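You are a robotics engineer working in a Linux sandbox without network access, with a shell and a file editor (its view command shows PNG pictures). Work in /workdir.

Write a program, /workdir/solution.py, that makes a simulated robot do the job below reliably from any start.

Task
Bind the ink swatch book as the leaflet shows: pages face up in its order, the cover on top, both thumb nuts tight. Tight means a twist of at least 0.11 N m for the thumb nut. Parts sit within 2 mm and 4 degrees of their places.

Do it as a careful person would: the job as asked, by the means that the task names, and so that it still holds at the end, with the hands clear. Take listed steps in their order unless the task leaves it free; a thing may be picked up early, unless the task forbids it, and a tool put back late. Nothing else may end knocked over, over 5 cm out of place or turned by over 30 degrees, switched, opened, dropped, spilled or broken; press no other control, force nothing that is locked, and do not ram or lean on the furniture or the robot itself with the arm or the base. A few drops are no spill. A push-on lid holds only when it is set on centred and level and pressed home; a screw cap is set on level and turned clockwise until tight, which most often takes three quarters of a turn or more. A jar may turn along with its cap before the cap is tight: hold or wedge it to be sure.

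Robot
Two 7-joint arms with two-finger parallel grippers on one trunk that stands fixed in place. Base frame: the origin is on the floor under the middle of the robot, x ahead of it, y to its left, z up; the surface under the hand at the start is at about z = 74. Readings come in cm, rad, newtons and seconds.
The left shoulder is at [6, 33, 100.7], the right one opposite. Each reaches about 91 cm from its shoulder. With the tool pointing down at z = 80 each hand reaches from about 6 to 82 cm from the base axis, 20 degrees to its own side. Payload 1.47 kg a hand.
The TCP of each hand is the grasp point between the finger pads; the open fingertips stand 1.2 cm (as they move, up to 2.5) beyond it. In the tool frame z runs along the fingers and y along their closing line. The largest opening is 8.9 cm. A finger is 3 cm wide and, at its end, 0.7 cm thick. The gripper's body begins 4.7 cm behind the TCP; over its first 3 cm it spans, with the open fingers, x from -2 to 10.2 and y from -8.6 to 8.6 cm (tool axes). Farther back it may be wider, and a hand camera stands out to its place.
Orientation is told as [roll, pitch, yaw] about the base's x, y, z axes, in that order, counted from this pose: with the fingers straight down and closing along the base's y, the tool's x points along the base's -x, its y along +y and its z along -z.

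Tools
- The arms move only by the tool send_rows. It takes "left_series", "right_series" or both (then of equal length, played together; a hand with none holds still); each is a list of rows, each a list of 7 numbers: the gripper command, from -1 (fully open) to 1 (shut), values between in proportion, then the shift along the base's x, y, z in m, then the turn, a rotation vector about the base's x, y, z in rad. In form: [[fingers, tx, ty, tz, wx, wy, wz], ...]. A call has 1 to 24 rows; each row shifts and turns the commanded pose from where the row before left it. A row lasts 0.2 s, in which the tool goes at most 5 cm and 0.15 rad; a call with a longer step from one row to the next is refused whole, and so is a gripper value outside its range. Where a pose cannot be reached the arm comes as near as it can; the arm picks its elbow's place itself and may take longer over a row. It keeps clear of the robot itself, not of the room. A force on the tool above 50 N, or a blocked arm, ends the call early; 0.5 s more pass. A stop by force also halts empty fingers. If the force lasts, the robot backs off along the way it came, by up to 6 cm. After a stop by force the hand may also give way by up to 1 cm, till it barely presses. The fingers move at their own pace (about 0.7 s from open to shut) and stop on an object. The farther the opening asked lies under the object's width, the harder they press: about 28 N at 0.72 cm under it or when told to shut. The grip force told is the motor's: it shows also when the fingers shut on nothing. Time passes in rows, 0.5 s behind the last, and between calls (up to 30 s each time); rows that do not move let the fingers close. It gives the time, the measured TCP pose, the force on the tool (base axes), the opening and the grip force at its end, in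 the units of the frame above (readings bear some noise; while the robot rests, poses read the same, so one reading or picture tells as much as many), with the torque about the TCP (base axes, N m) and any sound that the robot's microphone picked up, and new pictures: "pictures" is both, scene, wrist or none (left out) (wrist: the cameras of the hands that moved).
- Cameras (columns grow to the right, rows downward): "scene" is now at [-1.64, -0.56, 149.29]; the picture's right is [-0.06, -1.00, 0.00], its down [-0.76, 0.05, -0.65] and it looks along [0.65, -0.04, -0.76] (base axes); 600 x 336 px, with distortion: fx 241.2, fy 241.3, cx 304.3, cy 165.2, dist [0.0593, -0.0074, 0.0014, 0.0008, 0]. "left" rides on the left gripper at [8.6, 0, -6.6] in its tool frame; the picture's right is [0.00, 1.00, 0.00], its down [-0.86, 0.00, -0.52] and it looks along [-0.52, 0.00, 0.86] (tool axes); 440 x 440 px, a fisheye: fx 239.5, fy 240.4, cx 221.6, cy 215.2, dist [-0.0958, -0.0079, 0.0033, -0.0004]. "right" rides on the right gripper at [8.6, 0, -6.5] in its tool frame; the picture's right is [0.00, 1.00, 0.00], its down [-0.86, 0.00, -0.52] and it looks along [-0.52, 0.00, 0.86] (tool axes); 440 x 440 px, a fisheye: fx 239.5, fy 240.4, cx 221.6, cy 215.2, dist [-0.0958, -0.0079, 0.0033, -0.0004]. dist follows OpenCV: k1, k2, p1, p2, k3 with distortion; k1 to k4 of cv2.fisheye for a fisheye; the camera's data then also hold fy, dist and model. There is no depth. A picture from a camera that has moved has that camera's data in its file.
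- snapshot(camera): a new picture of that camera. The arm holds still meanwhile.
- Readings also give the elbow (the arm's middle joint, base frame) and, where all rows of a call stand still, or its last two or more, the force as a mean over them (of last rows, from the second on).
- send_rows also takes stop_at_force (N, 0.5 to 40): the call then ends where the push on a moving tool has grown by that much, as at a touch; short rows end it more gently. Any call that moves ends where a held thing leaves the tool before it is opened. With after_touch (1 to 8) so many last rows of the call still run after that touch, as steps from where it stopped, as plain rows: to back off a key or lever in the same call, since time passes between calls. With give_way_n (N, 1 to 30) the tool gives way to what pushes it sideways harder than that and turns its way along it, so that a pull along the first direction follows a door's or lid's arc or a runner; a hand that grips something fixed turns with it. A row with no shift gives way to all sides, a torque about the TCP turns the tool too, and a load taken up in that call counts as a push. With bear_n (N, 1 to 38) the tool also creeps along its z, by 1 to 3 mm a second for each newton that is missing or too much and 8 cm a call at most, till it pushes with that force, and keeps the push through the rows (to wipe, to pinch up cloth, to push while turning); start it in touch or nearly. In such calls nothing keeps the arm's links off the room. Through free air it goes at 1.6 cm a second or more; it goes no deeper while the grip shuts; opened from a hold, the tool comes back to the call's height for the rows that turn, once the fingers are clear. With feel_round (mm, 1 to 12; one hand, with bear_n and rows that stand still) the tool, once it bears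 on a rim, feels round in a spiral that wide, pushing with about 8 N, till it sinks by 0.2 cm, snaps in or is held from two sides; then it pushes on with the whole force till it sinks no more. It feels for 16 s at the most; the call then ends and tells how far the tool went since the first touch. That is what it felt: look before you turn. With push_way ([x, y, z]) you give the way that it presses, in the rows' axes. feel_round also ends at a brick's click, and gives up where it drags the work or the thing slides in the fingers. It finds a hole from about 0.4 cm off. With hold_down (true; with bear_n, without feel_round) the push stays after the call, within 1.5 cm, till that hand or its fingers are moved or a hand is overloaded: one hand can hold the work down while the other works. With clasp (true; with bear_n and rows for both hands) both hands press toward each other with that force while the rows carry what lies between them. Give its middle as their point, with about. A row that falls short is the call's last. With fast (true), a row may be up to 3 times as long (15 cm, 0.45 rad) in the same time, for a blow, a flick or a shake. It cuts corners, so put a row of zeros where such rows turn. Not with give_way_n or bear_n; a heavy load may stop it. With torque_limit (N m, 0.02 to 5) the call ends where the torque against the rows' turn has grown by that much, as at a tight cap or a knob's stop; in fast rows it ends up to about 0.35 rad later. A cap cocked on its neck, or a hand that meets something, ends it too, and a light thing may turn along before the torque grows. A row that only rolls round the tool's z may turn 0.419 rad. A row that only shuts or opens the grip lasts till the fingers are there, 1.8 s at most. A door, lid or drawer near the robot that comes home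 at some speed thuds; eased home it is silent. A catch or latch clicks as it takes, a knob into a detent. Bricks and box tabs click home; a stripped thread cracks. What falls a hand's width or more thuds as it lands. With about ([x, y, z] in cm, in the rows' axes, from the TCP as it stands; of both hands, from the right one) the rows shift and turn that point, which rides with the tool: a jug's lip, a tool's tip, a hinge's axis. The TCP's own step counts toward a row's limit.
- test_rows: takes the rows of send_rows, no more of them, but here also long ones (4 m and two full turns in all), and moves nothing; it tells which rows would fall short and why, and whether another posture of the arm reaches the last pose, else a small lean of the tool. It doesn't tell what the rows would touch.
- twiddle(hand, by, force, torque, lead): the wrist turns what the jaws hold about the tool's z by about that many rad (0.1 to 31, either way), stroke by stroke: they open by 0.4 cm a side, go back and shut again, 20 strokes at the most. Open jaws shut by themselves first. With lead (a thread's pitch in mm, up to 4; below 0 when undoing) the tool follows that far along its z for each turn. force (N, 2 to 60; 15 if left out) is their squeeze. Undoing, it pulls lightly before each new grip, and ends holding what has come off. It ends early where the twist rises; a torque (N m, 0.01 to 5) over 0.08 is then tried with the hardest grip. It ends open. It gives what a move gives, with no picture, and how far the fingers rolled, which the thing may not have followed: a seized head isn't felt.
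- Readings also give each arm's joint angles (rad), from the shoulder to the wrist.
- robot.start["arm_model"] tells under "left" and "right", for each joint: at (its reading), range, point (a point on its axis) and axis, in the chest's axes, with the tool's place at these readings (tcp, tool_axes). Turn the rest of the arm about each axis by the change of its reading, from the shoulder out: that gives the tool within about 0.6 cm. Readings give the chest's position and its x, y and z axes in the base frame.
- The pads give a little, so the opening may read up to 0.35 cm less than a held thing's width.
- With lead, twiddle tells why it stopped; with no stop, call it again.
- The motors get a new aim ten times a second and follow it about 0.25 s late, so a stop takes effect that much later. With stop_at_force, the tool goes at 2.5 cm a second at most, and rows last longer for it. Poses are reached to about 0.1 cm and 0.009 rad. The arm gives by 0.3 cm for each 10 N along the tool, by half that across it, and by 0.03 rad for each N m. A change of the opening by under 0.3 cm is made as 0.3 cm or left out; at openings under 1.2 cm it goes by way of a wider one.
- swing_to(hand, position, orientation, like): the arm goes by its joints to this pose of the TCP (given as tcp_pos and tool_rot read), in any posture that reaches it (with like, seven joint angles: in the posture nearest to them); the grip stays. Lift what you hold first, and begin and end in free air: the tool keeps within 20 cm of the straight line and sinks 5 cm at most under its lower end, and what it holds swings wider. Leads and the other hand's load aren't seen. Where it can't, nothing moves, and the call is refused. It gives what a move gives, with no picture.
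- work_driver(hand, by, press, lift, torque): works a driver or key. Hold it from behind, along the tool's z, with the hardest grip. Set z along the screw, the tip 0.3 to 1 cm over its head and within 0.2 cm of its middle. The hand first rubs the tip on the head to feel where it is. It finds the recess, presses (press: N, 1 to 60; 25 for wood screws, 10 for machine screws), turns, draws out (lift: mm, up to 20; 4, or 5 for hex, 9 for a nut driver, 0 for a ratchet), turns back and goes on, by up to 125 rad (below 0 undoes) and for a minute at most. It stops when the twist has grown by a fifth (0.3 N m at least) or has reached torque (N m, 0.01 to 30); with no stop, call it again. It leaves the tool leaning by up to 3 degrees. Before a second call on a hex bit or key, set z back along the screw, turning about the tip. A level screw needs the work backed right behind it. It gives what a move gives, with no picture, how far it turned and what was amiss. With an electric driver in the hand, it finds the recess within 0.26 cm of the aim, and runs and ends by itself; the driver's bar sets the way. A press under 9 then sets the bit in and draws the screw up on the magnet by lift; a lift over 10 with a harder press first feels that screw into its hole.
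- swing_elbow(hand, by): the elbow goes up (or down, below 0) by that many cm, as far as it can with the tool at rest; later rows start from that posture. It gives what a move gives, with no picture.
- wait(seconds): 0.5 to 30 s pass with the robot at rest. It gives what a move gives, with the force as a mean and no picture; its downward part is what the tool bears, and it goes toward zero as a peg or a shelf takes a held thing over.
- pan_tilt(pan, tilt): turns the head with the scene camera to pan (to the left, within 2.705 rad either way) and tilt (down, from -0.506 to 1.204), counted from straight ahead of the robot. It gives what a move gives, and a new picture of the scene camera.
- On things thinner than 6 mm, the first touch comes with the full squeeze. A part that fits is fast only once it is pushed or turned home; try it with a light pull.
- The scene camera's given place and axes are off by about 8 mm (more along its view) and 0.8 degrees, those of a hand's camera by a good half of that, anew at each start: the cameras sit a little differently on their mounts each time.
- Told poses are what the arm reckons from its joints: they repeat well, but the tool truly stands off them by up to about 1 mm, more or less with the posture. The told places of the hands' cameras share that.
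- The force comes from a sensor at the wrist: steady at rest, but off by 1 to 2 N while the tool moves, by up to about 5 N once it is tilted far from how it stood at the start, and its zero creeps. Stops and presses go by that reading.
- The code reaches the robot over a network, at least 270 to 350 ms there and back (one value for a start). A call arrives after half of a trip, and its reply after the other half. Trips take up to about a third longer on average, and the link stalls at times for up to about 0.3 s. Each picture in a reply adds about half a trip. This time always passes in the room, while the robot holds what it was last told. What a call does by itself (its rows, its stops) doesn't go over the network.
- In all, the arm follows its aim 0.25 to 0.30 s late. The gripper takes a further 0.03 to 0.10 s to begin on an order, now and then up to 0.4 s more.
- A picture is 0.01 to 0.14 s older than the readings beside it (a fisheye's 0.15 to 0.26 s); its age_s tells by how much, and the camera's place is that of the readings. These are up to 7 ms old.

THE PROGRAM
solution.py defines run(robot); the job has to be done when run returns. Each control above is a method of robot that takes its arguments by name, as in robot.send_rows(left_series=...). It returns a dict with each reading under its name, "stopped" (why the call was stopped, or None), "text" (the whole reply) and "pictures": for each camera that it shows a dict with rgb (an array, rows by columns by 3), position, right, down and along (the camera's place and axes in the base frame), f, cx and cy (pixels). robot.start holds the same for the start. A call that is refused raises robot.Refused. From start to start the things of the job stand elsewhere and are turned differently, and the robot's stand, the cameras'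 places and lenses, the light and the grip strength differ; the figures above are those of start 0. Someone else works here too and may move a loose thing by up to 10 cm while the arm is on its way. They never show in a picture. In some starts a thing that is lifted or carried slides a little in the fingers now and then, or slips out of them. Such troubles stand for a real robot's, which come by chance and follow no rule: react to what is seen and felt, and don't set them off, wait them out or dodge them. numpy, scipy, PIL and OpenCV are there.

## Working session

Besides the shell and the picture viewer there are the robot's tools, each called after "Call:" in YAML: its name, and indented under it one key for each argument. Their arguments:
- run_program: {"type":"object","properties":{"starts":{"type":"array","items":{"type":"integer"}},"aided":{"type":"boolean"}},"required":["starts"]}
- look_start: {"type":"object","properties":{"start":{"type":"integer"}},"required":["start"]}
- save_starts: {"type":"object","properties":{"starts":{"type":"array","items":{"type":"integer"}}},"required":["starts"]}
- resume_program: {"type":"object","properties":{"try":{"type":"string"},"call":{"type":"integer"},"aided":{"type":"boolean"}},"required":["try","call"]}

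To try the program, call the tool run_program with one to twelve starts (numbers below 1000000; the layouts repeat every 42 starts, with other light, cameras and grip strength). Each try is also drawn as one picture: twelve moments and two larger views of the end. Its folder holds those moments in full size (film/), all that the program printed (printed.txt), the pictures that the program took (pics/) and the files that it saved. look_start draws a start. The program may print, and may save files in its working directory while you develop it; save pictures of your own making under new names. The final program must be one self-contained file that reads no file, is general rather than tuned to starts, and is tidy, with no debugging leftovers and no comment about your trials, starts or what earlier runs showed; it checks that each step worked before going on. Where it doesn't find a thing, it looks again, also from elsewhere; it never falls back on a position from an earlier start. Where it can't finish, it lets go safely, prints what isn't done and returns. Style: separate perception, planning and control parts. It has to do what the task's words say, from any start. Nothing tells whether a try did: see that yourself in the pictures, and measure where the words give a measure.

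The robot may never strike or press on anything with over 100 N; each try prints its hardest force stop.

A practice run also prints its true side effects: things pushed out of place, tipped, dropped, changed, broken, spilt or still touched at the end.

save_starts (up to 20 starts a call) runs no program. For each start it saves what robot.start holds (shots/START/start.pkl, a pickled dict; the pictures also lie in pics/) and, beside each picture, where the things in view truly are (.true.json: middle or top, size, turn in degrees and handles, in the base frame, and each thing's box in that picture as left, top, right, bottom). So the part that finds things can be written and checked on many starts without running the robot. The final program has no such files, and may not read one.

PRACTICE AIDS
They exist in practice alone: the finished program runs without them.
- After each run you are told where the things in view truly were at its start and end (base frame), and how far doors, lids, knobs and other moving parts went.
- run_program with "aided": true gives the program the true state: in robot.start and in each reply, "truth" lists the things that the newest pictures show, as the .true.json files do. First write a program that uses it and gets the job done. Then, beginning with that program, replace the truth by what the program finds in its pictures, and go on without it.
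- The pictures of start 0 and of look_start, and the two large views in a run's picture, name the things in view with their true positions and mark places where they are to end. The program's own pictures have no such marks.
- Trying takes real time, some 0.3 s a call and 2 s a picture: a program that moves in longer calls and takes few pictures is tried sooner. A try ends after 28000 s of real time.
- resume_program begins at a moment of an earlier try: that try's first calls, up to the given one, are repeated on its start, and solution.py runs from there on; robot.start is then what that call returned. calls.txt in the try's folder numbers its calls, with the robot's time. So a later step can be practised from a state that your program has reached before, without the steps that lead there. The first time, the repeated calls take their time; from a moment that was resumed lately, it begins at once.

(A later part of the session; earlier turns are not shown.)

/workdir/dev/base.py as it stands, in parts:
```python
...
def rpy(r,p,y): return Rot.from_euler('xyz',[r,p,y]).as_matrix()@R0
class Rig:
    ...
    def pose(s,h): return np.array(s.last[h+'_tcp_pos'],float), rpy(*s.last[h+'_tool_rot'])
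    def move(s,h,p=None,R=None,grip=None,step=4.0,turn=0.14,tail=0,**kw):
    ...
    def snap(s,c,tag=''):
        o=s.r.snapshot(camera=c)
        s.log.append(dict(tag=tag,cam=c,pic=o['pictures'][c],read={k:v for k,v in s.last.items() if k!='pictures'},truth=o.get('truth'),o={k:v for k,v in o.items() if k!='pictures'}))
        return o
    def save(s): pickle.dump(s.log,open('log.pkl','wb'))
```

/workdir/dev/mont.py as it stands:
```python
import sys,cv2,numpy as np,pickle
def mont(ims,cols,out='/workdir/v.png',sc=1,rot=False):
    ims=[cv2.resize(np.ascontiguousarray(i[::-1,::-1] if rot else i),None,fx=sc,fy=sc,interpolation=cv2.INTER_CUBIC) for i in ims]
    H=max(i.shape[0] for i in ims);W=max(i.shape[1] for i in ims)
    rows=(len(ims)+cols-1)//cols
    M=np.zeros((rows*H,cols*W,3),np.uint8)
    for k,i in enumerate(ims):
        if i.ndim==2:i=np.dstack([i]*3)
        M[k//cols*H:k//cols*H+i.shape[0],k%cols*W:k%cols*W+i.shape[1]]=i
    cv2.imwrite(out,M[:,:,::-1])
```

View /workdir/v.png

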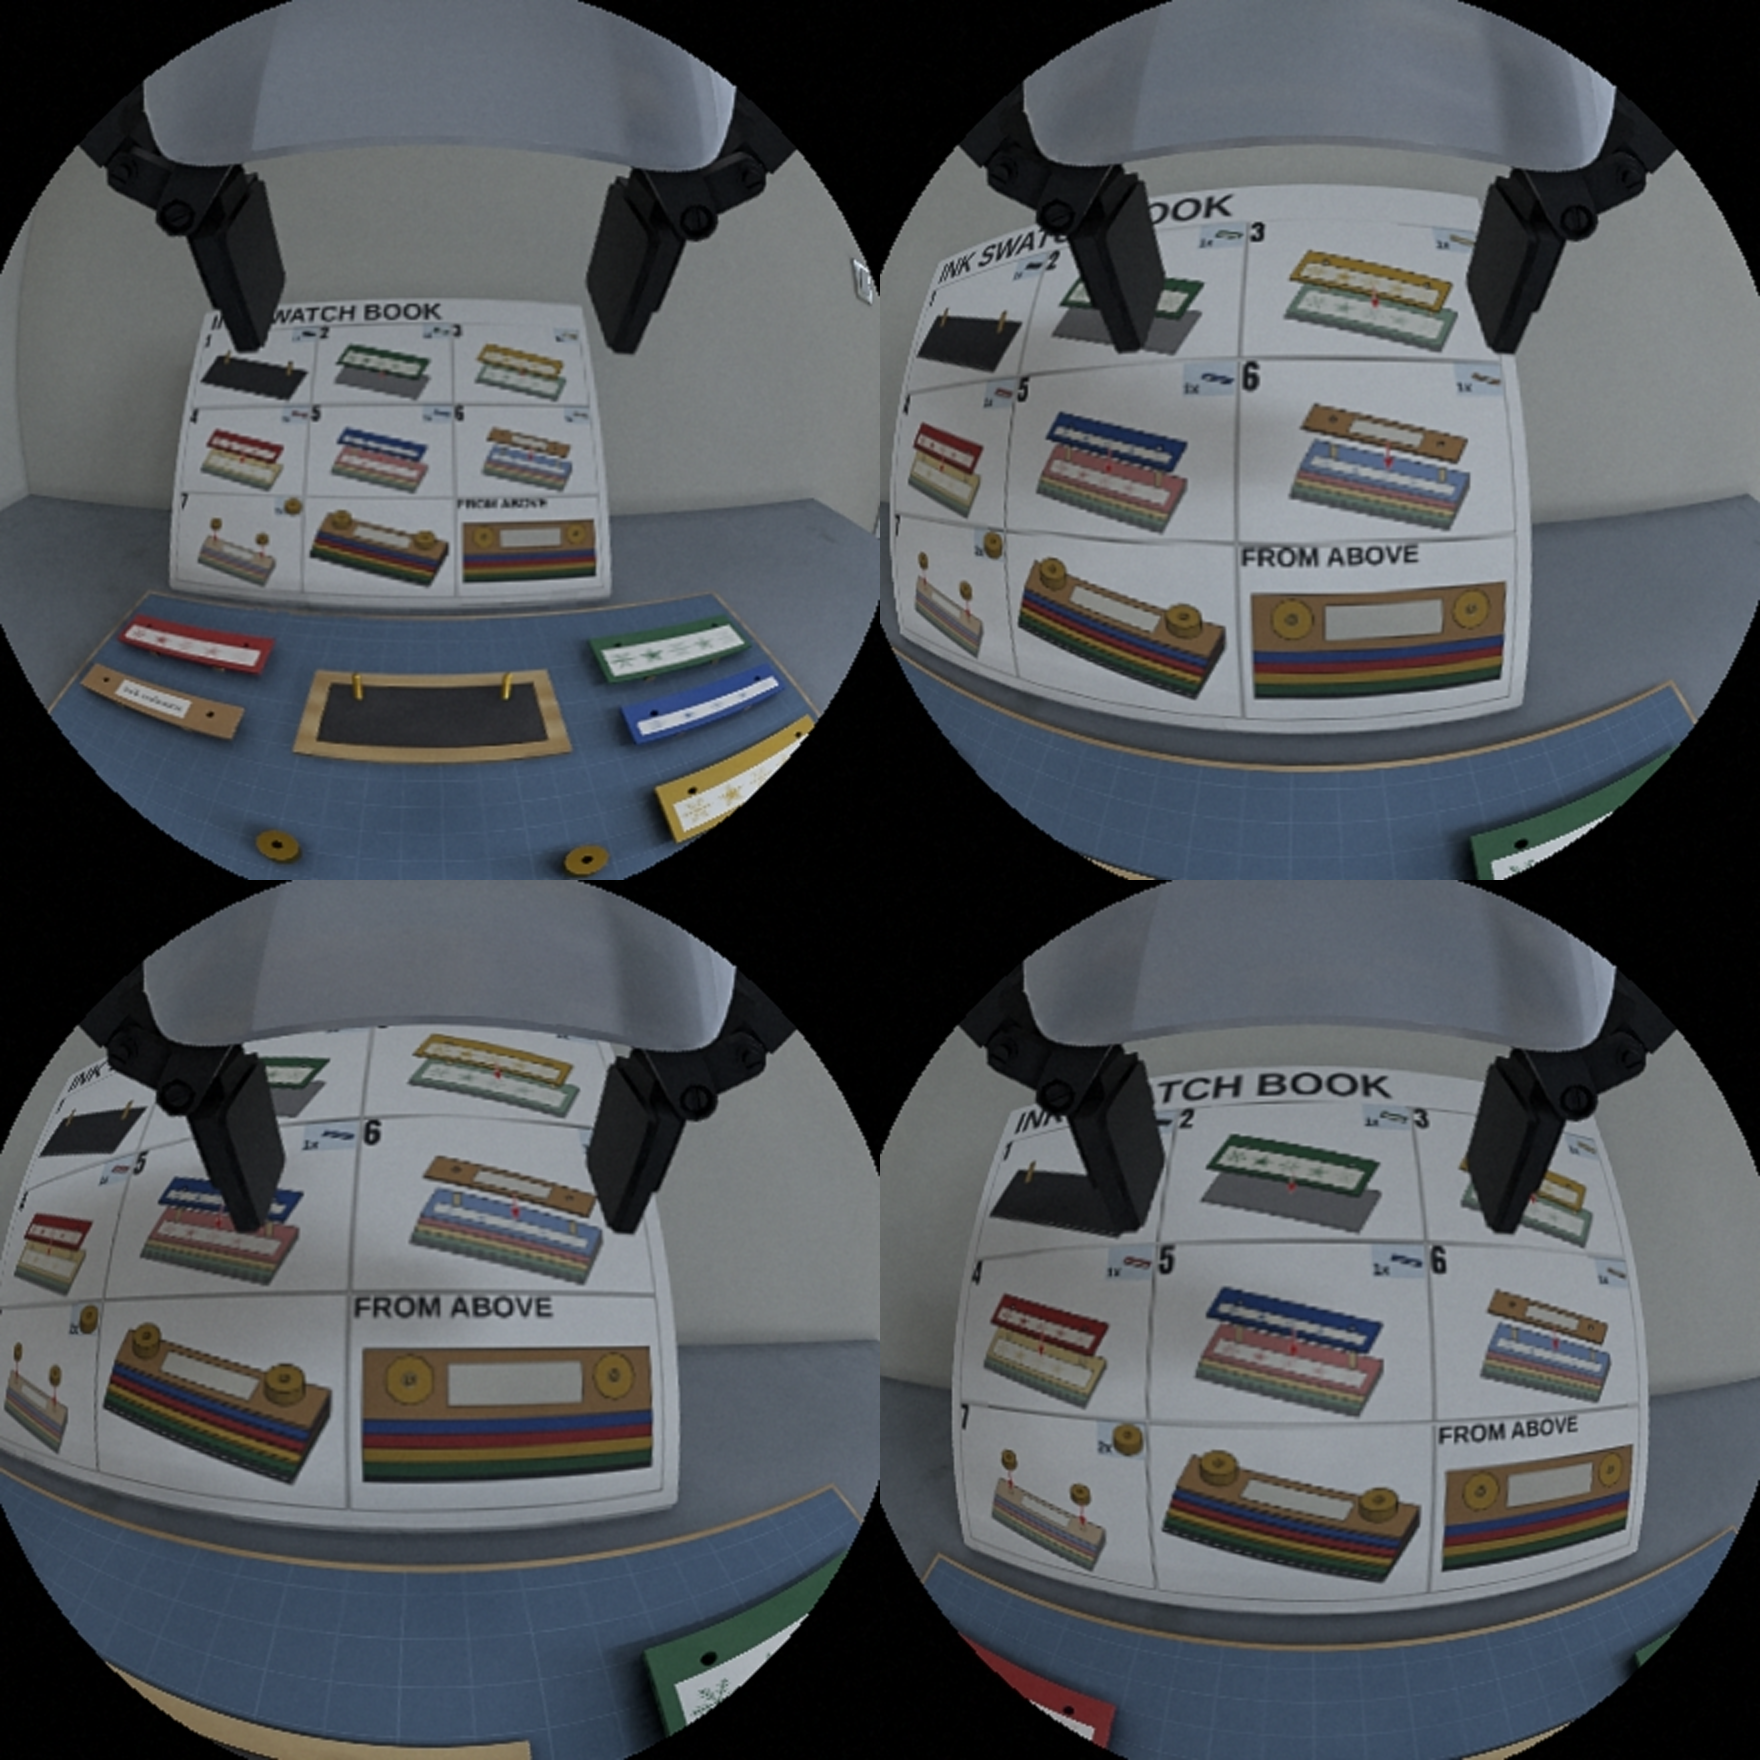

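View /workdir/v2.png

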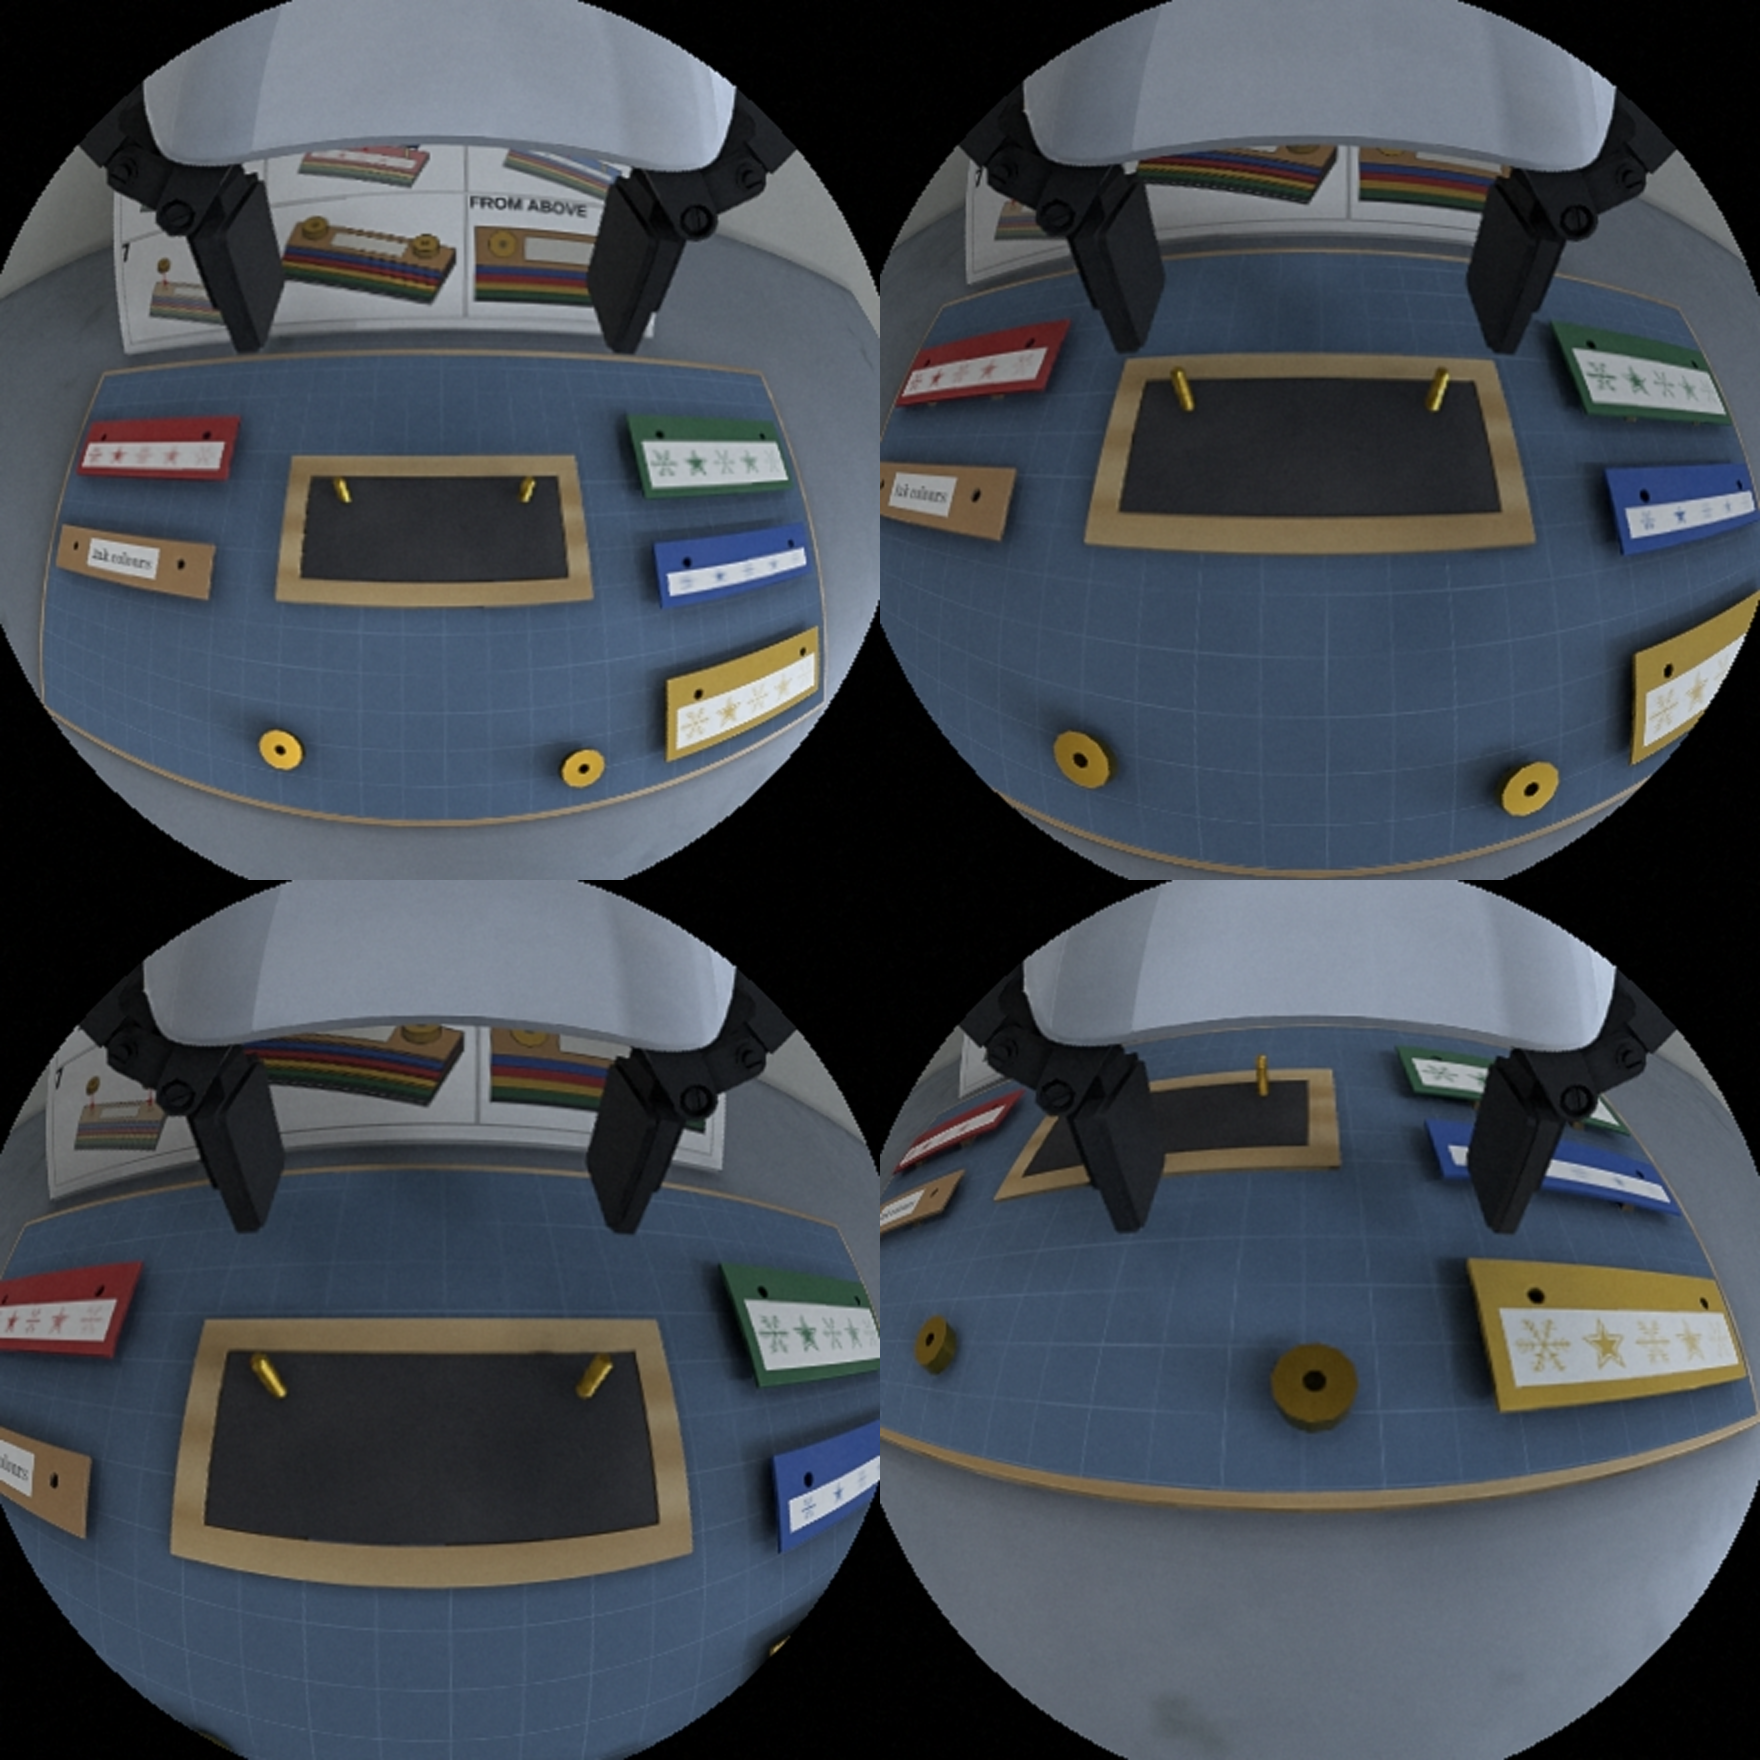

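View /workdir/v3.png

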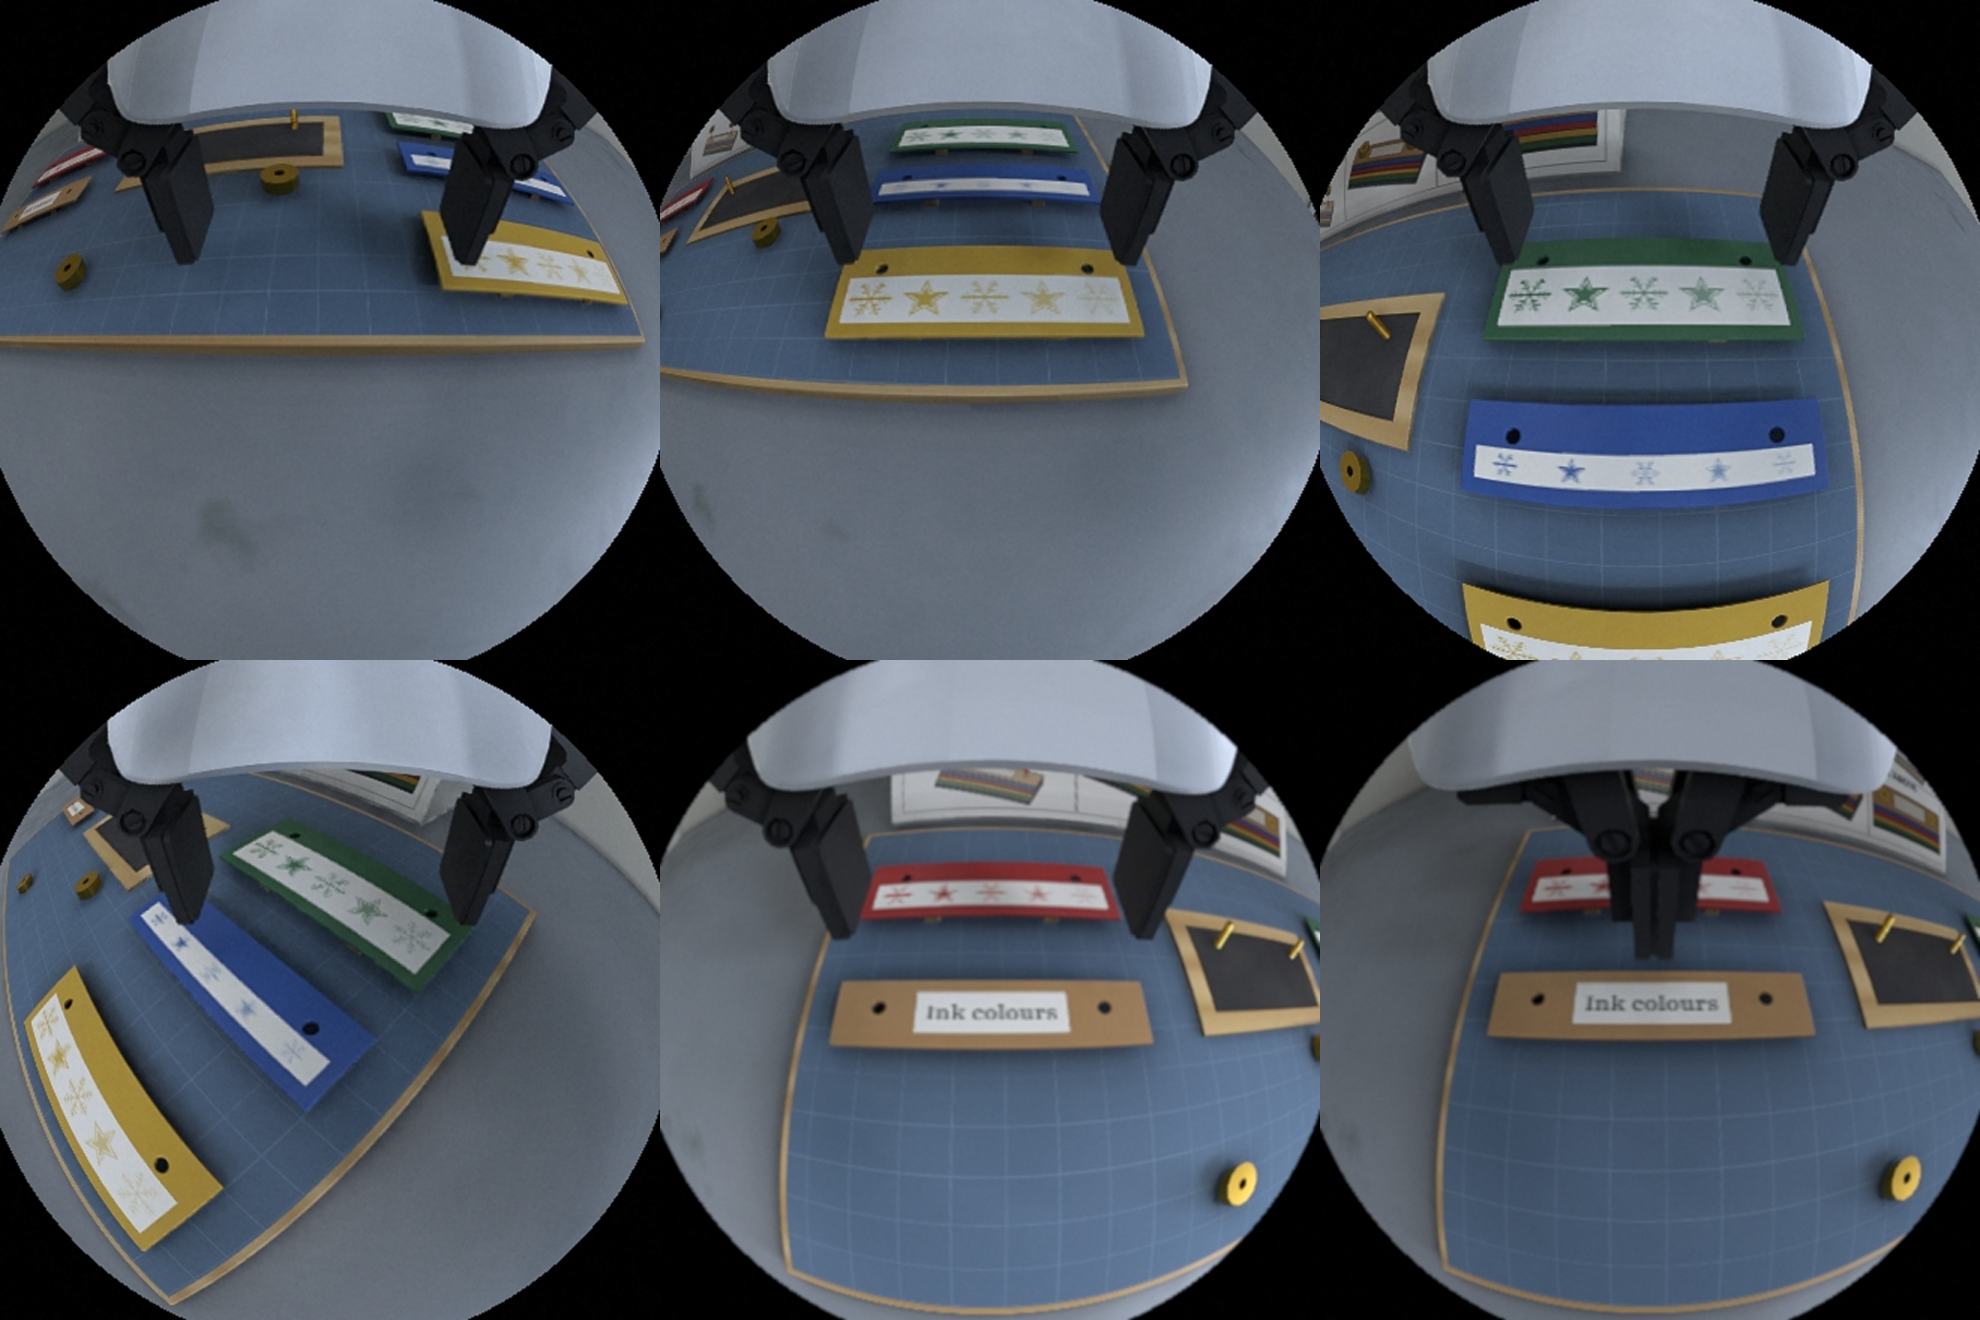

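```bash
cd /workdir/dev && cat > cam.py <<'E'
import numpy as np, cv2
from scipy.spatial.transform import Rotation as Rot
class Cam:
    def __init__(s,pic,off=np.zeros(6)):
        s.pic=pic; s.rgb=pic['rgb']
        R=np.column_stack([pic['right'],pic['down'],pic['along']]); R=Rot.from_matrix(R).as_matrix()
        s.p=np.array(pic['position'])+R@off[:3]; s.R=R@Rot.from_rotvec(off[3:6]).as_matrix()
        s.f=np.array([pic['f'],pic['fy']]); s.c=np.array([pic['cx'],pic['cy']]); s.k=np.array(pic['dist']); s.fish=pic['model']=='fisheye'
        if len(off)>6: s.f=s.f*(1+off[6]); s.c=s.c+off[7:9]; s.k=s.k+np.array([off[9],0,0,0])
    def proj(s,P):
        q=(np.asarray(P,float)-s.p)@s.R
        r=np.hypot(q[...,0],q[...,1])+1e-12
        if s.fish:
            t=np.arctan2(r,q[...,2]); t2=t*t; k=s.k
            d=t*(1+t2*(k[0]+t2*(k[1]+t2*(k[2]+t2*k[3]))))
            return q[...,:2]*(d/r)[...,None]*s.f+s.c
        x=q[...,0]/q[...,2];y=q[...,1]/q[...,2];r2=x*x+y*y;k=s.k
        a=1+r2*(k[0]+r2*(k[1]+r2*k[4]))
        return np.stack([x*a+2*k[2]*x*y+k[3]*(r2+2*x*x),y*a+k[2]*(r2+2*y*y)+2*k[3]*x*y],-1)*s.f+s.c
    def ray(s,uv):
        m=(np.asarray(uv,float)-s.c)/s.f; d=np.linalg.norm(m,axis=-1)+1e-12; t=d.copy();k=s.k
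        for _ in range(30):
            t2=t*t; t=d/(1+t2*(k[0]+t2*(k[1]+t2*(k[2]+t2*k[3]))))
        return np.concatenate([m*(np.sin(t)/d)[...,None],np.cos(t)[...,None]],-1)@s.R.T
    def onz(s,uv,z):
        r=s.ray(uv); return s.p+r*((z-s.p[2])/r[...,2])[...,None]
    def ortho(s,c,hx,hy,res):
        xs=c[0]+hx-np.arange(int(2*hx/res)+1)*res; ys=c[1]+hy-np.arange(int(2*hy/res)+1)*res
        X,Y=np.meshgrid(xs,ys,indexing='ij'); uv=s.proj(np.stack([X,Y,np.full_like(X,c[2])],-1)).astype(np.float32)
        return cv2.remap(s.rgb,uv[...,0],uv[...,1],cv2.INTER_CUBIC)
E
cat base.py > ../solution.py; cat >> ../solution.py <<'E'
def gcmd(w): return float(np.clip(1-2*w/8.87,-1,1))
def run(robot):
    g=Rig(robot)
    H=-np.pi/2
    try:
        g.move('left',[40,35,105],rpy(0,0,0))
        for p,a in [([64,-4.5,90],(0,0,0)),([64,-4.5,83],(0,0,0)),([64,-4.5,83],(0,0,H/2)),([64,-4.5,83],(0,0,H)),([64,-4.5,83],(0,0,1.5*H)),([64,-4.5,83],(0,0,2*H)),([64,-4.5,83],(0,0,3*H)),([64,-4.5,90],(0,0,H)),([64,-9,81],(0,0,H)),
                   ([64,-8,85],(0,-.5,H)),([64,-2,82],(0,.5,H)),([68,-4.5,86],(0,-.5,0)),([72,-9.2,84],(0,-.6,0)),([64,-4.5,83],(0.4,0,0)),([64,-4.5,83],(-0.4,0,0))]:
            g.move('right',p,rpy(*a)); print(g.pose('right')[0],g.last['right_tool_rot'],g.last['right_joint angles']); g.snap('right','plate')
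        g.move('right',[56,-4.5,80],rpy(0,0,H))
        for w in [8.87,7,6,5,4,3,2,1,0]:
            g.move('right',[56,-4.5,77.8],rpy(0,0,H),grip=gcmd(w),tail=3); g.snap('right','fing')
            o=g.move('right',[56,-4.5,75.8],step=0.1,stop_at_force=4)
            print(w,o['right_opening'],o['right_tcp_pos'],o['right_ft_force'],o['right_tool_rot'])
            if w==5: print(o['text'])
            g.move('right',[56,-4.5,78])
        # reach
        print(robot.test_rows(right_series=[[-1,0.01,0,0,0,0,0]]*24))
        # grip blue page
        g.move('right',[60,-22.5,82],rpy(0,0,H),grip=gcmd(5.0),tail=3); o=g.snap('right','blue')
        print(o['truth'])
        g.move('right',[60,-22.5,77.7],rpy(0,0,H)); o=g.snap('right','blue'); print(o['truth'])
        for w in [3.9,3.55,3.2,2.8]:
            o=g.move('right',grip=gcmd(w),tail=2); print(w,o['right_opening'],o['right_gripper_force'],o['right_ft_force']); o=g.snap('right','blue')
            print([t for t in o['truth'] if 'blue' in t['name']])
        g.move('right',[60,-22.5,80],rpy(0,0,H)); o=g.snap('right','blue'); print([t for t in o['truth'] if 'blue' in t['name']])
        g.move('right',[60,-22.5,77.75],rpy(0,0,H))
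        g.move('right',grip=gcmd(5),tail=2)
        g.move('right',[60,-22.5,90],rpy(0,0,H))
    finally: g.save()
E
```

```text
(no output)
```

Call:
run_program:
  starts: [0]
  aided: true

```text
start 0: the program ran to its end; ended at 128 s after 86 calls; force stops 0; side effects: none; picture: runs/006_start0/film.png
truly, at the start (base frame, cm): green swatch page middle [67.1, -22.5, 75.8], turned -90.0 degrees; gold swatch page middle [51.9, -22.5, 75.8], turned -90.0 degrees; red swatch page middle [67.7, 13.5, 75.8], turned -90.0 degrees; blue swatch page middle [60.0, -22.5, 75.8], turned -90.0 degrees; swatch book cover middle [60.3, 13.5, 75.8], turned -90.0 degrees; thumb nut middle [51.5, 2.6, 75.4], turned -101.0 degrees; thumb nut middle [50.4, -11.3, 75.4], turned 143.0 degrees; binding board middle [61.5, -4.5, 74.8], turned -90.0 degrees; binding plate middle [63.5, -4.5, 76.1], turned -90.0 degrees
truly, at the end (base frame, cm): green swatch page middle [67.1, -22.5, 75.8], turned -90.0 degrees; gold swatch page middle [51.9, -22.5, 75.8], turned -90.0 degrees; red swatch page middle [67.7, 13.5, 75.8], turned -90.0 degrees; blue swatch page middle [60.0, -22.5, 75.8], turned -90.0 degrees; swatch book cover middle [60.3, 13.5, 75.8], turned -90.0 degrees; thumb nut middle [51.5, 2.6, 75.4], turned -101.0 degrees; thumb nut middle [50.4, -11.3, 75.4], turned 143.0 degrees; binding plate middle [63.5, -4.5, 76.1], turned -90.0 degrees; binding board middle [61.5, -4.5, 74.8], turned -90.0 degrees; swatch book leaflet middle [87.5, 0.2, 87.3], turned -89.0 degrees
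5.7]}, {'name': 'binding plate', 'centre': [63.5, -4.5, 76.1], 'size': [13.2, 5.7, 2.4], 'yaw': -90.0, 'tilt': 0, 'foot_top_z': [74.9, 77.3]}, {'name': 'swatch book leaflet', 'centre': [87.5, 0.2, 87.3], 'size': [42.0, 19.3, 26.5], 'yaw': -89.0, 'tilt': 0, 'foot_top_z': [74.0, 100.5]}]
[{'name': 'green swatch page', 'centre': [67.1, -22.5, 75.8], 'size': [13.2, 5.4, 0.2], 'yaw': -90.0, 'tilt': 0, 'foot_top_z': [75.7, 75.9]}, {'name': 'gold swatch page', 'centre': [51.9, -22.5, 75.8], 'size': [13.2, 4.8, 0.2], 'yaw': -90.0, 'tilt': 0, 'foot_top_z': [75.7, 75.9]}, {'name': 'red swatch page', 'centre': [67.7, 13.5, 75.8], 'size': [13.2, 4.2, 0.2], 'yaw': -90.0, 'tilt': 0, 'foot_top_z': [75.7, 75.9]}, {'name': 'blue swatch page', 'centre': [60.0, -22.5, 75.8], 'size': [13.2, 3.6, 0.2], 'yaw': -90.0, 'tilt': 0, 'foot_top_z': [75.7, 75.9]}, {'name': 'swatch book cover', 'centre': [60.3, 13.5, 75.8], 'size': [13.2, 3.0, 0.2], 'yaw': -90.0, 'tilt': 0, 'foot_top_z': [75.7, 75.9]}, {'name': 'thumb nut', 'centre': [51.5, 2.6, 75.4], 'size': [2.1, 2.1, 1.1], 'yaw': -101.0, 'tilt': 0, 'foot_top_z': [74.9, 76.0]}, {'name': 'thumb nut', 'centre': [50.4, -11.3, 75.4], 'size': [2.1, 2.1, 1.1], 'yaw': 143.0, 'tilt': 0, 'foot_top_z': [74.9, 76.0]}, {'name': 'binding board', 'centre': [61.5, -4.5, 74.8], 'size': [54.0, 28.0, 1.7], 'yaw': -90.0, 'tilt': 0, 'foot_top_z': [74.0, 75.7]}, {'name': 'binding plate', 'centre': [63.5, -4.5, 76.1], 'size': [13.2, 5.7, 2.4], 'yaw': -90.0, 'tilt': 0, 'foot_top_z': [74.9, 77.3]}, {'name': 'swatch book leaflet', 'centre': [87.5, 0.2, 87.3], 'size': [42.0, 19.3, 26.5], 'yaw': -89.0, 'tilt': 0, 'foot_top_z': [74.0, 100.5]}]
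3.9 3.89 0.0 [-0.4, -0.1, -0.3]
[{'name': 'blue swatch page', 'centre': [60.0, -22.5, 75.8], 'size': [13.2, 3.6, 0.2], 'yaw': -90.0, 'tilt': 0, 'foot_top_z': [75.7, 75.9]}]
3.55 3.6 0.0 [-0.3, -0.1, -0.5]
[{'name': 'blue swatch page', 'centre': [60.1, -22.5, 75.8], 'size': [13.2, 3.6, 0.2], 'yaw': -90.0, 'tilt': 0, 'foot_top_z': [75.7, 75.9]}]
3.2 3.6 12.9 [-0.2, -0.1, -0.4]
[{'name': 'blue swatch page', 'centre': [60.1, -22.5, 75.8], 'size': [13.2, 3.6, 0.2], 'yaw': -90.0, 'tilt': 0, 'foot_top_z': [75.7, 75.9]}]
2.8 3.6 27.2 [-0.6, -0.1, -0.3]
[{'name': 'blue swatch page', 'centre': [60.1, -22.5, 75.8], 'size': [13.2, 3.6, 0.2], 'yaw': -90.0, 'tilt': 0, 'foot_top_z': [75.7, 75.9]}]
[{'name': 'blue swatch page', 'centre': [60.1, -22.5, 78.1], 'size': [13.2, 3.6, 0.2], 'yaw': -90.0, 'tilt': 0, 'foot_top_z': [78.0, 78.2]}]
```

```bash
cd /workdir; cut -c1-900 $(ls -d runs/* | tail -1)/printed.txt
```

```text
[64.04 -4.56 90.03] [-0.004, 0.002, 0.002] [0.974, 0.846, -0.845, 1.248, 0.616, 1.311, -2.997]
[63.98 -4.54 82.94] [0.005, -0.002, -0.006] [0.986, 0.918, -0.813, 1.344, 0.686, 1.162, -3.033]
[63.96 -4.49 83.03] [0.002, 0.0, -0.784] [1.047, 0.983, -0.939, 1.328, 0.796, 1.218, -2.297]
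[64.05 -4.46 82.95] [-0.007, 0.0, -1.573] [1.072, 1.037, -1.021, 1.306, 0.88, 1.272, -1.538]
[63.97 -4.5  83.01] [0.003, 0.0, -2.349] [1.124, 1.1, -1.136, 1.312, 0.984, 1.318, -0.799]
[63.96 -4.5  83.03] [0.003, -0.002, 3.136] [1.14, 1.147, -1.201, 1.302, 1.049, 1.363, -0.019]
[63.98 -4.46 83.08] [-0.004, 0.002, 1.576] [1.173, 1.243, -1.339, 1.295, 1.187, 1.447, 1.504]
[64.04 -4.52 89.89] [0.005, 0.003, -1.572] [1.07, 0.946, -1.061, 1.246, 0.808, 1.375, -1.501]
[63.92 -8.94 81.05] [-0.004, -0.004, -1.573] [1.082, 1.025, -1.04, 1.438, 0.908, 1.206, -1.646]
[63.99 -8.06 85.03] [0.007, -0.501, -1.575] [1.068, 1.223, -1.143, 1.004, 0.552, 1.524, -1.339]
[64.11 -2.01 82.01] [-0.002, 0.504, -1.567] [0.935, 0.89, -0.82, 1.506, 1.264, 1.157, -1.883]
[67.89 -4.44 86.  ] [0.0, -0.504, 0.004] [1.227, 0.831, -0.894, 1.705, 0.712, 0.487, -3.061]
[72.08 -9.17 84.03] [-0.003, -0.598, -0.002] [0.972, 0.805, -0.665, 1.714, 0.56, 0.253, -3.051]
[63.94 -4.46 83.04] [0.4, -0.003, -0.004] [0.234, 0.656, 0.157, 1.597, 0.396, 0.789, -3.053]
[64.03 -4.6  82.93] [-0.396, 0.005, 0.003] [0.656, 0.984, -0.164, 0.965, -0.199, 1.415, -2.545]
STOP stopped in row 19 (right hand): the force on the tool changed by as much as was asked; the commanded pose now lies on the row's line, as far along as the tool got
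8.87 8.87 [56.07, -4.46, 76.37] [-0.6, 0.0, 1.8] [0.009, -0.005, -1.567]
STOP stopped in row 12 (right hand): the force on the tool changed by as much as was asked; the commanded pose now lies on the row's line, as far along as the tool got
7 6.99 [56.07, -4.48, 77.07] [-0.2, -0.1, 0.9] [0.0, 0.003, -1.567]
STOP stopped in row 9 (right hand): the force on the tool changed by as much as was asked; the commanded pose now lies on the row's line, as far along as the tool got
6 6.0 [56.04, -4.52, 77.3] [-0.5, -0.3, 0.7] [0.003, 0.003, -1.576]
STOP stopped in row 10 (right hand): the force on the tool changed by as much as was asked; the commanded pose now lies on the row's line, as far along as the tool got
5 4.99 [56.02, -4.49, 77.17] [-0.4, 0.0, 0.4] [0.0, -0.005, -1.567]
time_s: 76.6
left_tcp_pos: [39.97, 34.98, 105.04]
left_tool_rot: [0.001, 0.0, -0.003]
left_ft_force: [0.2, 0.0, 0.0]
left_wrist_torque: [0.01, 0.02, 0.01]
left_opening: 8.87
left_gripper_force: 0.0
left_joint angles: [0.6, -0.56, -0.506, 2.243, -0.265, 1.405, -2.939]
left_elbow: [-2.2, 41.71, 128.0]
right_tcp_pos: [56.02, -4.49, 77.17]
right_tool_rot: [0.0, -0.005, -1.567]
right_ft_force: [-0.4, 0.0, 0.4]
right_wrist_torque: [0.0, -0.04, 0.01]
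right_opening: 4.99
right_gripper_force: 0.3
right_joint angles: [0.791, 0.634, -0.307, 1.78, 0.255, 0.768, -1.22]
right_elbow: [22.2, -18.89, 121.31]
right joints allow a turn about the tool's z of: [4.712, -2.618]
chest position: [-0.01, -0.0, 100.7]
chest axes: [[1.0, 0.0, 0.0], [0.0, 1.0, 0.0], [0.0, 0.0, 1.0]]
head pan, tilt: [-0.065, 0.866]
stopped in row 10 (right hand): the force on the tool changed by as much as was asked; the commanded pose now lies on the row's line, as far along as the tool got
STOP stopped in row 9 (right hand): the force on the tool changed by as much as was asked; the commanded pose now lies on the row's line, as far along as the tool got
4 4.0 [56.08, -4.49, 77.34] [-0.8, 0.3, 0.6] [-0.007, 0.004, -1.576]
STOP stopped in row 9 (right hand): the force on the tool changed by as much as was asked; the commanded pose now lies on the row's line, as far along as the tool got
3 2.99 [56.03, -4.45, 77.4] [-0.1, 0.2, 0.1] [0.0, -0.005, -1.567]
STOP stopped in row 7 (right hand): the force on the tool changed by as much as was asked; the commanded pose now lies on the row's line, as far along as the tool got
2 2.0 [56.02, -4.55, 77.45] [-0.4, 0.0, 0.4] [0.002, 0.003, -1.574]
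STOP stopped in row 7 (right hand): the force on the tool changed by as much as was asked; the commanded pose now lies on the row's line, as far along as the tool got
1 0.99 [56.01, -4.49, 77.4] [-0.5, 0.3, 0.8] [0.002, 0.003, -1.567]
STOP stopped in row 8 (right hand): the force on the tool changed by as much as was asked; the commanded pose now lies on the row's line, as far along as the tool got
0 0.0 [55.99, -4.52, 77.35] [0.1, 0.1, 0.3] [0.002, -0.005, -1.574]
{'stopped': None, 'text': 'right hand would fall short: row 17, 18, 19, 20, 21, 22, 23, 24 (row 17: the arm is stretched; short by 0.5 cm and 0.0 rad; no clear posture reaches the last pose from here)', 'right hand would fall short': 'row 17, 18, 19, 20, 21, 22, 23, 24 (row 17: the arm is stretched; short by 0.5 cm and 0.0 rad; no clear posture reaches the last pose from here)', 'truth': [{'name': 'green swatch page', 'centre': [67.1, -22.5, 75.8], 'size': [13.2, 5.4, 0.2], 'yaw': -90.0, 'tilt': 0, 'foot_top_z': [75.7, 75.9]}, {'name': 'gold swatch page', 'centre': [51.9, -22.5, 75.8], 'size': [13.2, 4.8, 0.2], 'yaw': -90.0, 'tilt': 0, 'foot_top_z': [75.7, 75.9]}, {'name': 'red swatch page', 'centre': [67.7, 13.5, 75.8], 'size': [13.2, 4.2, 0.2], 'yaw': -90.0, 'tilt': 0, 'foot_top_z': [75.7, 75.9]}, {'name': 'blue swatch page', 'centre': [60.0, -22.5, 75.8], 'size': [13.2, 3.6, 0.2], 'ya
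[{'name': 'green swatch page', 'centre': [67.1, -22.5, 75.8], 'size': [13.2, 5.4, 0.2], 'yaw': -90.0, 'tilt': 0, 'foot_top_z': [75.7, 75.9]}, {'name': 'gold swatch page', 'centre': [51.9, -22.5, 75.8], 'size': [13.2, 4.8, 0.2], 'yaw': -90.0, 'tilt': 0, 'foot_top_z': [75.7, 75.9]}, {'name': 'red swatch page', 'centre': [67.7, 13.5, 75.8], 'size': [13.2, 4.2, 0.2], 'yaw': -90.0, 'tilt': 0, 'foot_top_z': [75.7, 75.9]}, {'name': 'blue swatch page', 'centre': [60.0, -22.5, 75.8], 'size': [13.2, 3.6, 0.2], 'yaw': -90.0, 'tilt': 0, 'foot_top_z': [75.7, 75.9]}, {'name': 'swatch book cover', 'centre': [60.3, 13.5, 75.8], 'size': [13.2, 3.0, 0.2], 'yaw': -90.0, 'tilt': 0, 'foot_top_z': [75.7, 75.9]}, {'name': 'thumb nut', 'centre': [51.5, 2.6, 75.4], 'size': [2.1, 2.1, 1.1], 'yaw': -101.0, 'tilt': 0, 'foot_top_z': [74.9, 76.0]}, {'name': 'thumb nut', 'centre': [50.4, -11.3, 75.4], 'size': [2.1, 2.
[{'name': 'green swatch page', 'centre': [67.1, -22.5, 75.8], 'size': [13.2, 5.4, 0.2], 'yaw': -90.0, 'tilt': 0, 'foot_top_z': [75.7, 75.9]}, {'name': 'gold swatch page', 'centre': [51.9, -22.5, 75.8], 'size': [13.2, 4.8, 0.2], 'yaw': -90.0, 'tilt': 0, 'foot_top_z': [75.7, 75.9]}, {'name': 'red swatch page', 'centre': [67.7, 13.5, 75.8], 'size': [13.2, 4.2, 0.2], 'yaw': -90.0, 'tilt': 0, 'foot_top_z': [75.7, 75.9]}, {'name': 'blue swatch page', 'centre': [60.0, -22.5, 75.8], 'size': [13.2, 3.6, 0.2], 'yaw': -90.0, 'tilt': 0, 'foot_top_z': [75.7, 75.9]}, {'name': 'swatch book cover', 'centre': [60.3, 13.5, 75.8], 'size': [13.2, 3.0, 0.2], 'yaw': -90.0, 'tilt': 0, 'foot_top_z': [75.7, 75.9]}, {'name': 'thumb nut', 'centre': [51.5, 2.6, 75.4], 'size': [2.1, 2.1, 1.1], 'yaw': -101.0, 'tilt': 0, 'foot_top_z': [74.9, 76.0]}, {'name': 'thumb nut', 'centre': [50.4, -11.3, 75.4], 'size': [2.1, 2.
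3.9 3.89 0.0 [-0.4, -0.1, -0.3]
[{'name': 'blue swatch page', 'centre': [60.0, -22.5, 75.8], 'size': [13.2, 3.6, 0.2], 'yaw': -90.0, 'tilt': 0, 'foot_top_z': [75.7, 75.9]}]
3.55 3.6 0.0 [-0.3, -0.1, -0.5]
[{'name': 'blue swatch page', 'centre': [60.1, -22.5, 75.8], 'size': [13.2, 3.6, 0.2], 'yaw': -90.0, 'tilt': 0, 'foot_top_z': [75.7, 75.9]}]
3.2 3.6 12.9 [-0.2, -0.1, -0.4]
[{'name': 'blue swatch page', 'centre': [60.1, -22.5, 75.8], 'size': [13.2, 3.6, 0.2], 'yaw': -90.0, 'tilt': 0, 'foot_top_z': [75.7, 75.9]}]
2.8 3.6 27.2 [-0.6, -0.1, -0.3]
[{'name': 'blue swatch page', 'centre': [60.1, -22.5, 75.8], 'size': [13.2, 3.6, 0.2], 'yaw': -90.0, 'tilt': 0, 'foot_top_z': [75.7, 75.9]}]
[{'name': 'blue swatch page', 'centre': [60.1, -22.5, 78.1], 'size': [13.2, 3.6, 0.2], 'yaw': -90.0, 'tilt': 0, 'foot_top_z': [78.0, 78.2]}]
```

```bash
cd /workdir/dev; python3 -c "
from mont import *
L=pickle.load(open('../runs/006_start0/log.pkl','rb'))
print([l['tag'] for l in L])
mont([L[i]['pic']['rgb'] for i in (8,9,12,21,23,30)],3,sc=1.5,rot=True)
"; ls -l --time-style=full-iso ../runs/006_start0/ ../runs/006_start0/pics | awk '{print $7,$9}' | head -30
```

```text
['plate', 'plate', 'plate', 'plate', 'plate', 'plate', 'plate', 'plate', 'plate', 'plate', 'plate', 'plate', 'plate', 'plate', 'plate', 'fing', 'fing', 'fing', 'fing', 'fing', 'fing', 'fing', 'fing', 'fing', 'blue', 'blue', 'blue', 'blue', 'blue', 'blue', 'blue']
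 
 
00:00:00.000000000 calls.txt
00:07:08.588457081 film
00:00:00.000000000 film.png
00:06:47.360458035 log.pkl
00:06:40.656458336 pics
00:06:40.668458335 printed.txt
00:03:06.917557136 solution.py
 
 
 
00:00:00.000000000 000_left.json
00:00:00.000000000 000_left.png
00:00:00.000000000 000_right.json
00:00:00.000000000 000_right.png
00:00:00.000000000 000_scene.json
00:00:00.000000000 000_scene.png
00:00:00.000000000 004_right.json
00:00:00.000000000 004_right.png
00:00:00.000000000 006_right.json
00:00:00.000000000 006_right.png
00:00:00.000000000 008_right.json
00:00:00.000000000 008_right.png
00:00:00.000000000 011_right.json
00:00:00.000000000 011_right.png
00:00:00.000000000 013_right.json
00:00:00.000000000 013_right.png
00:00:00.000000000 016_right.json
00:00:00.000000000 016_right.png
```

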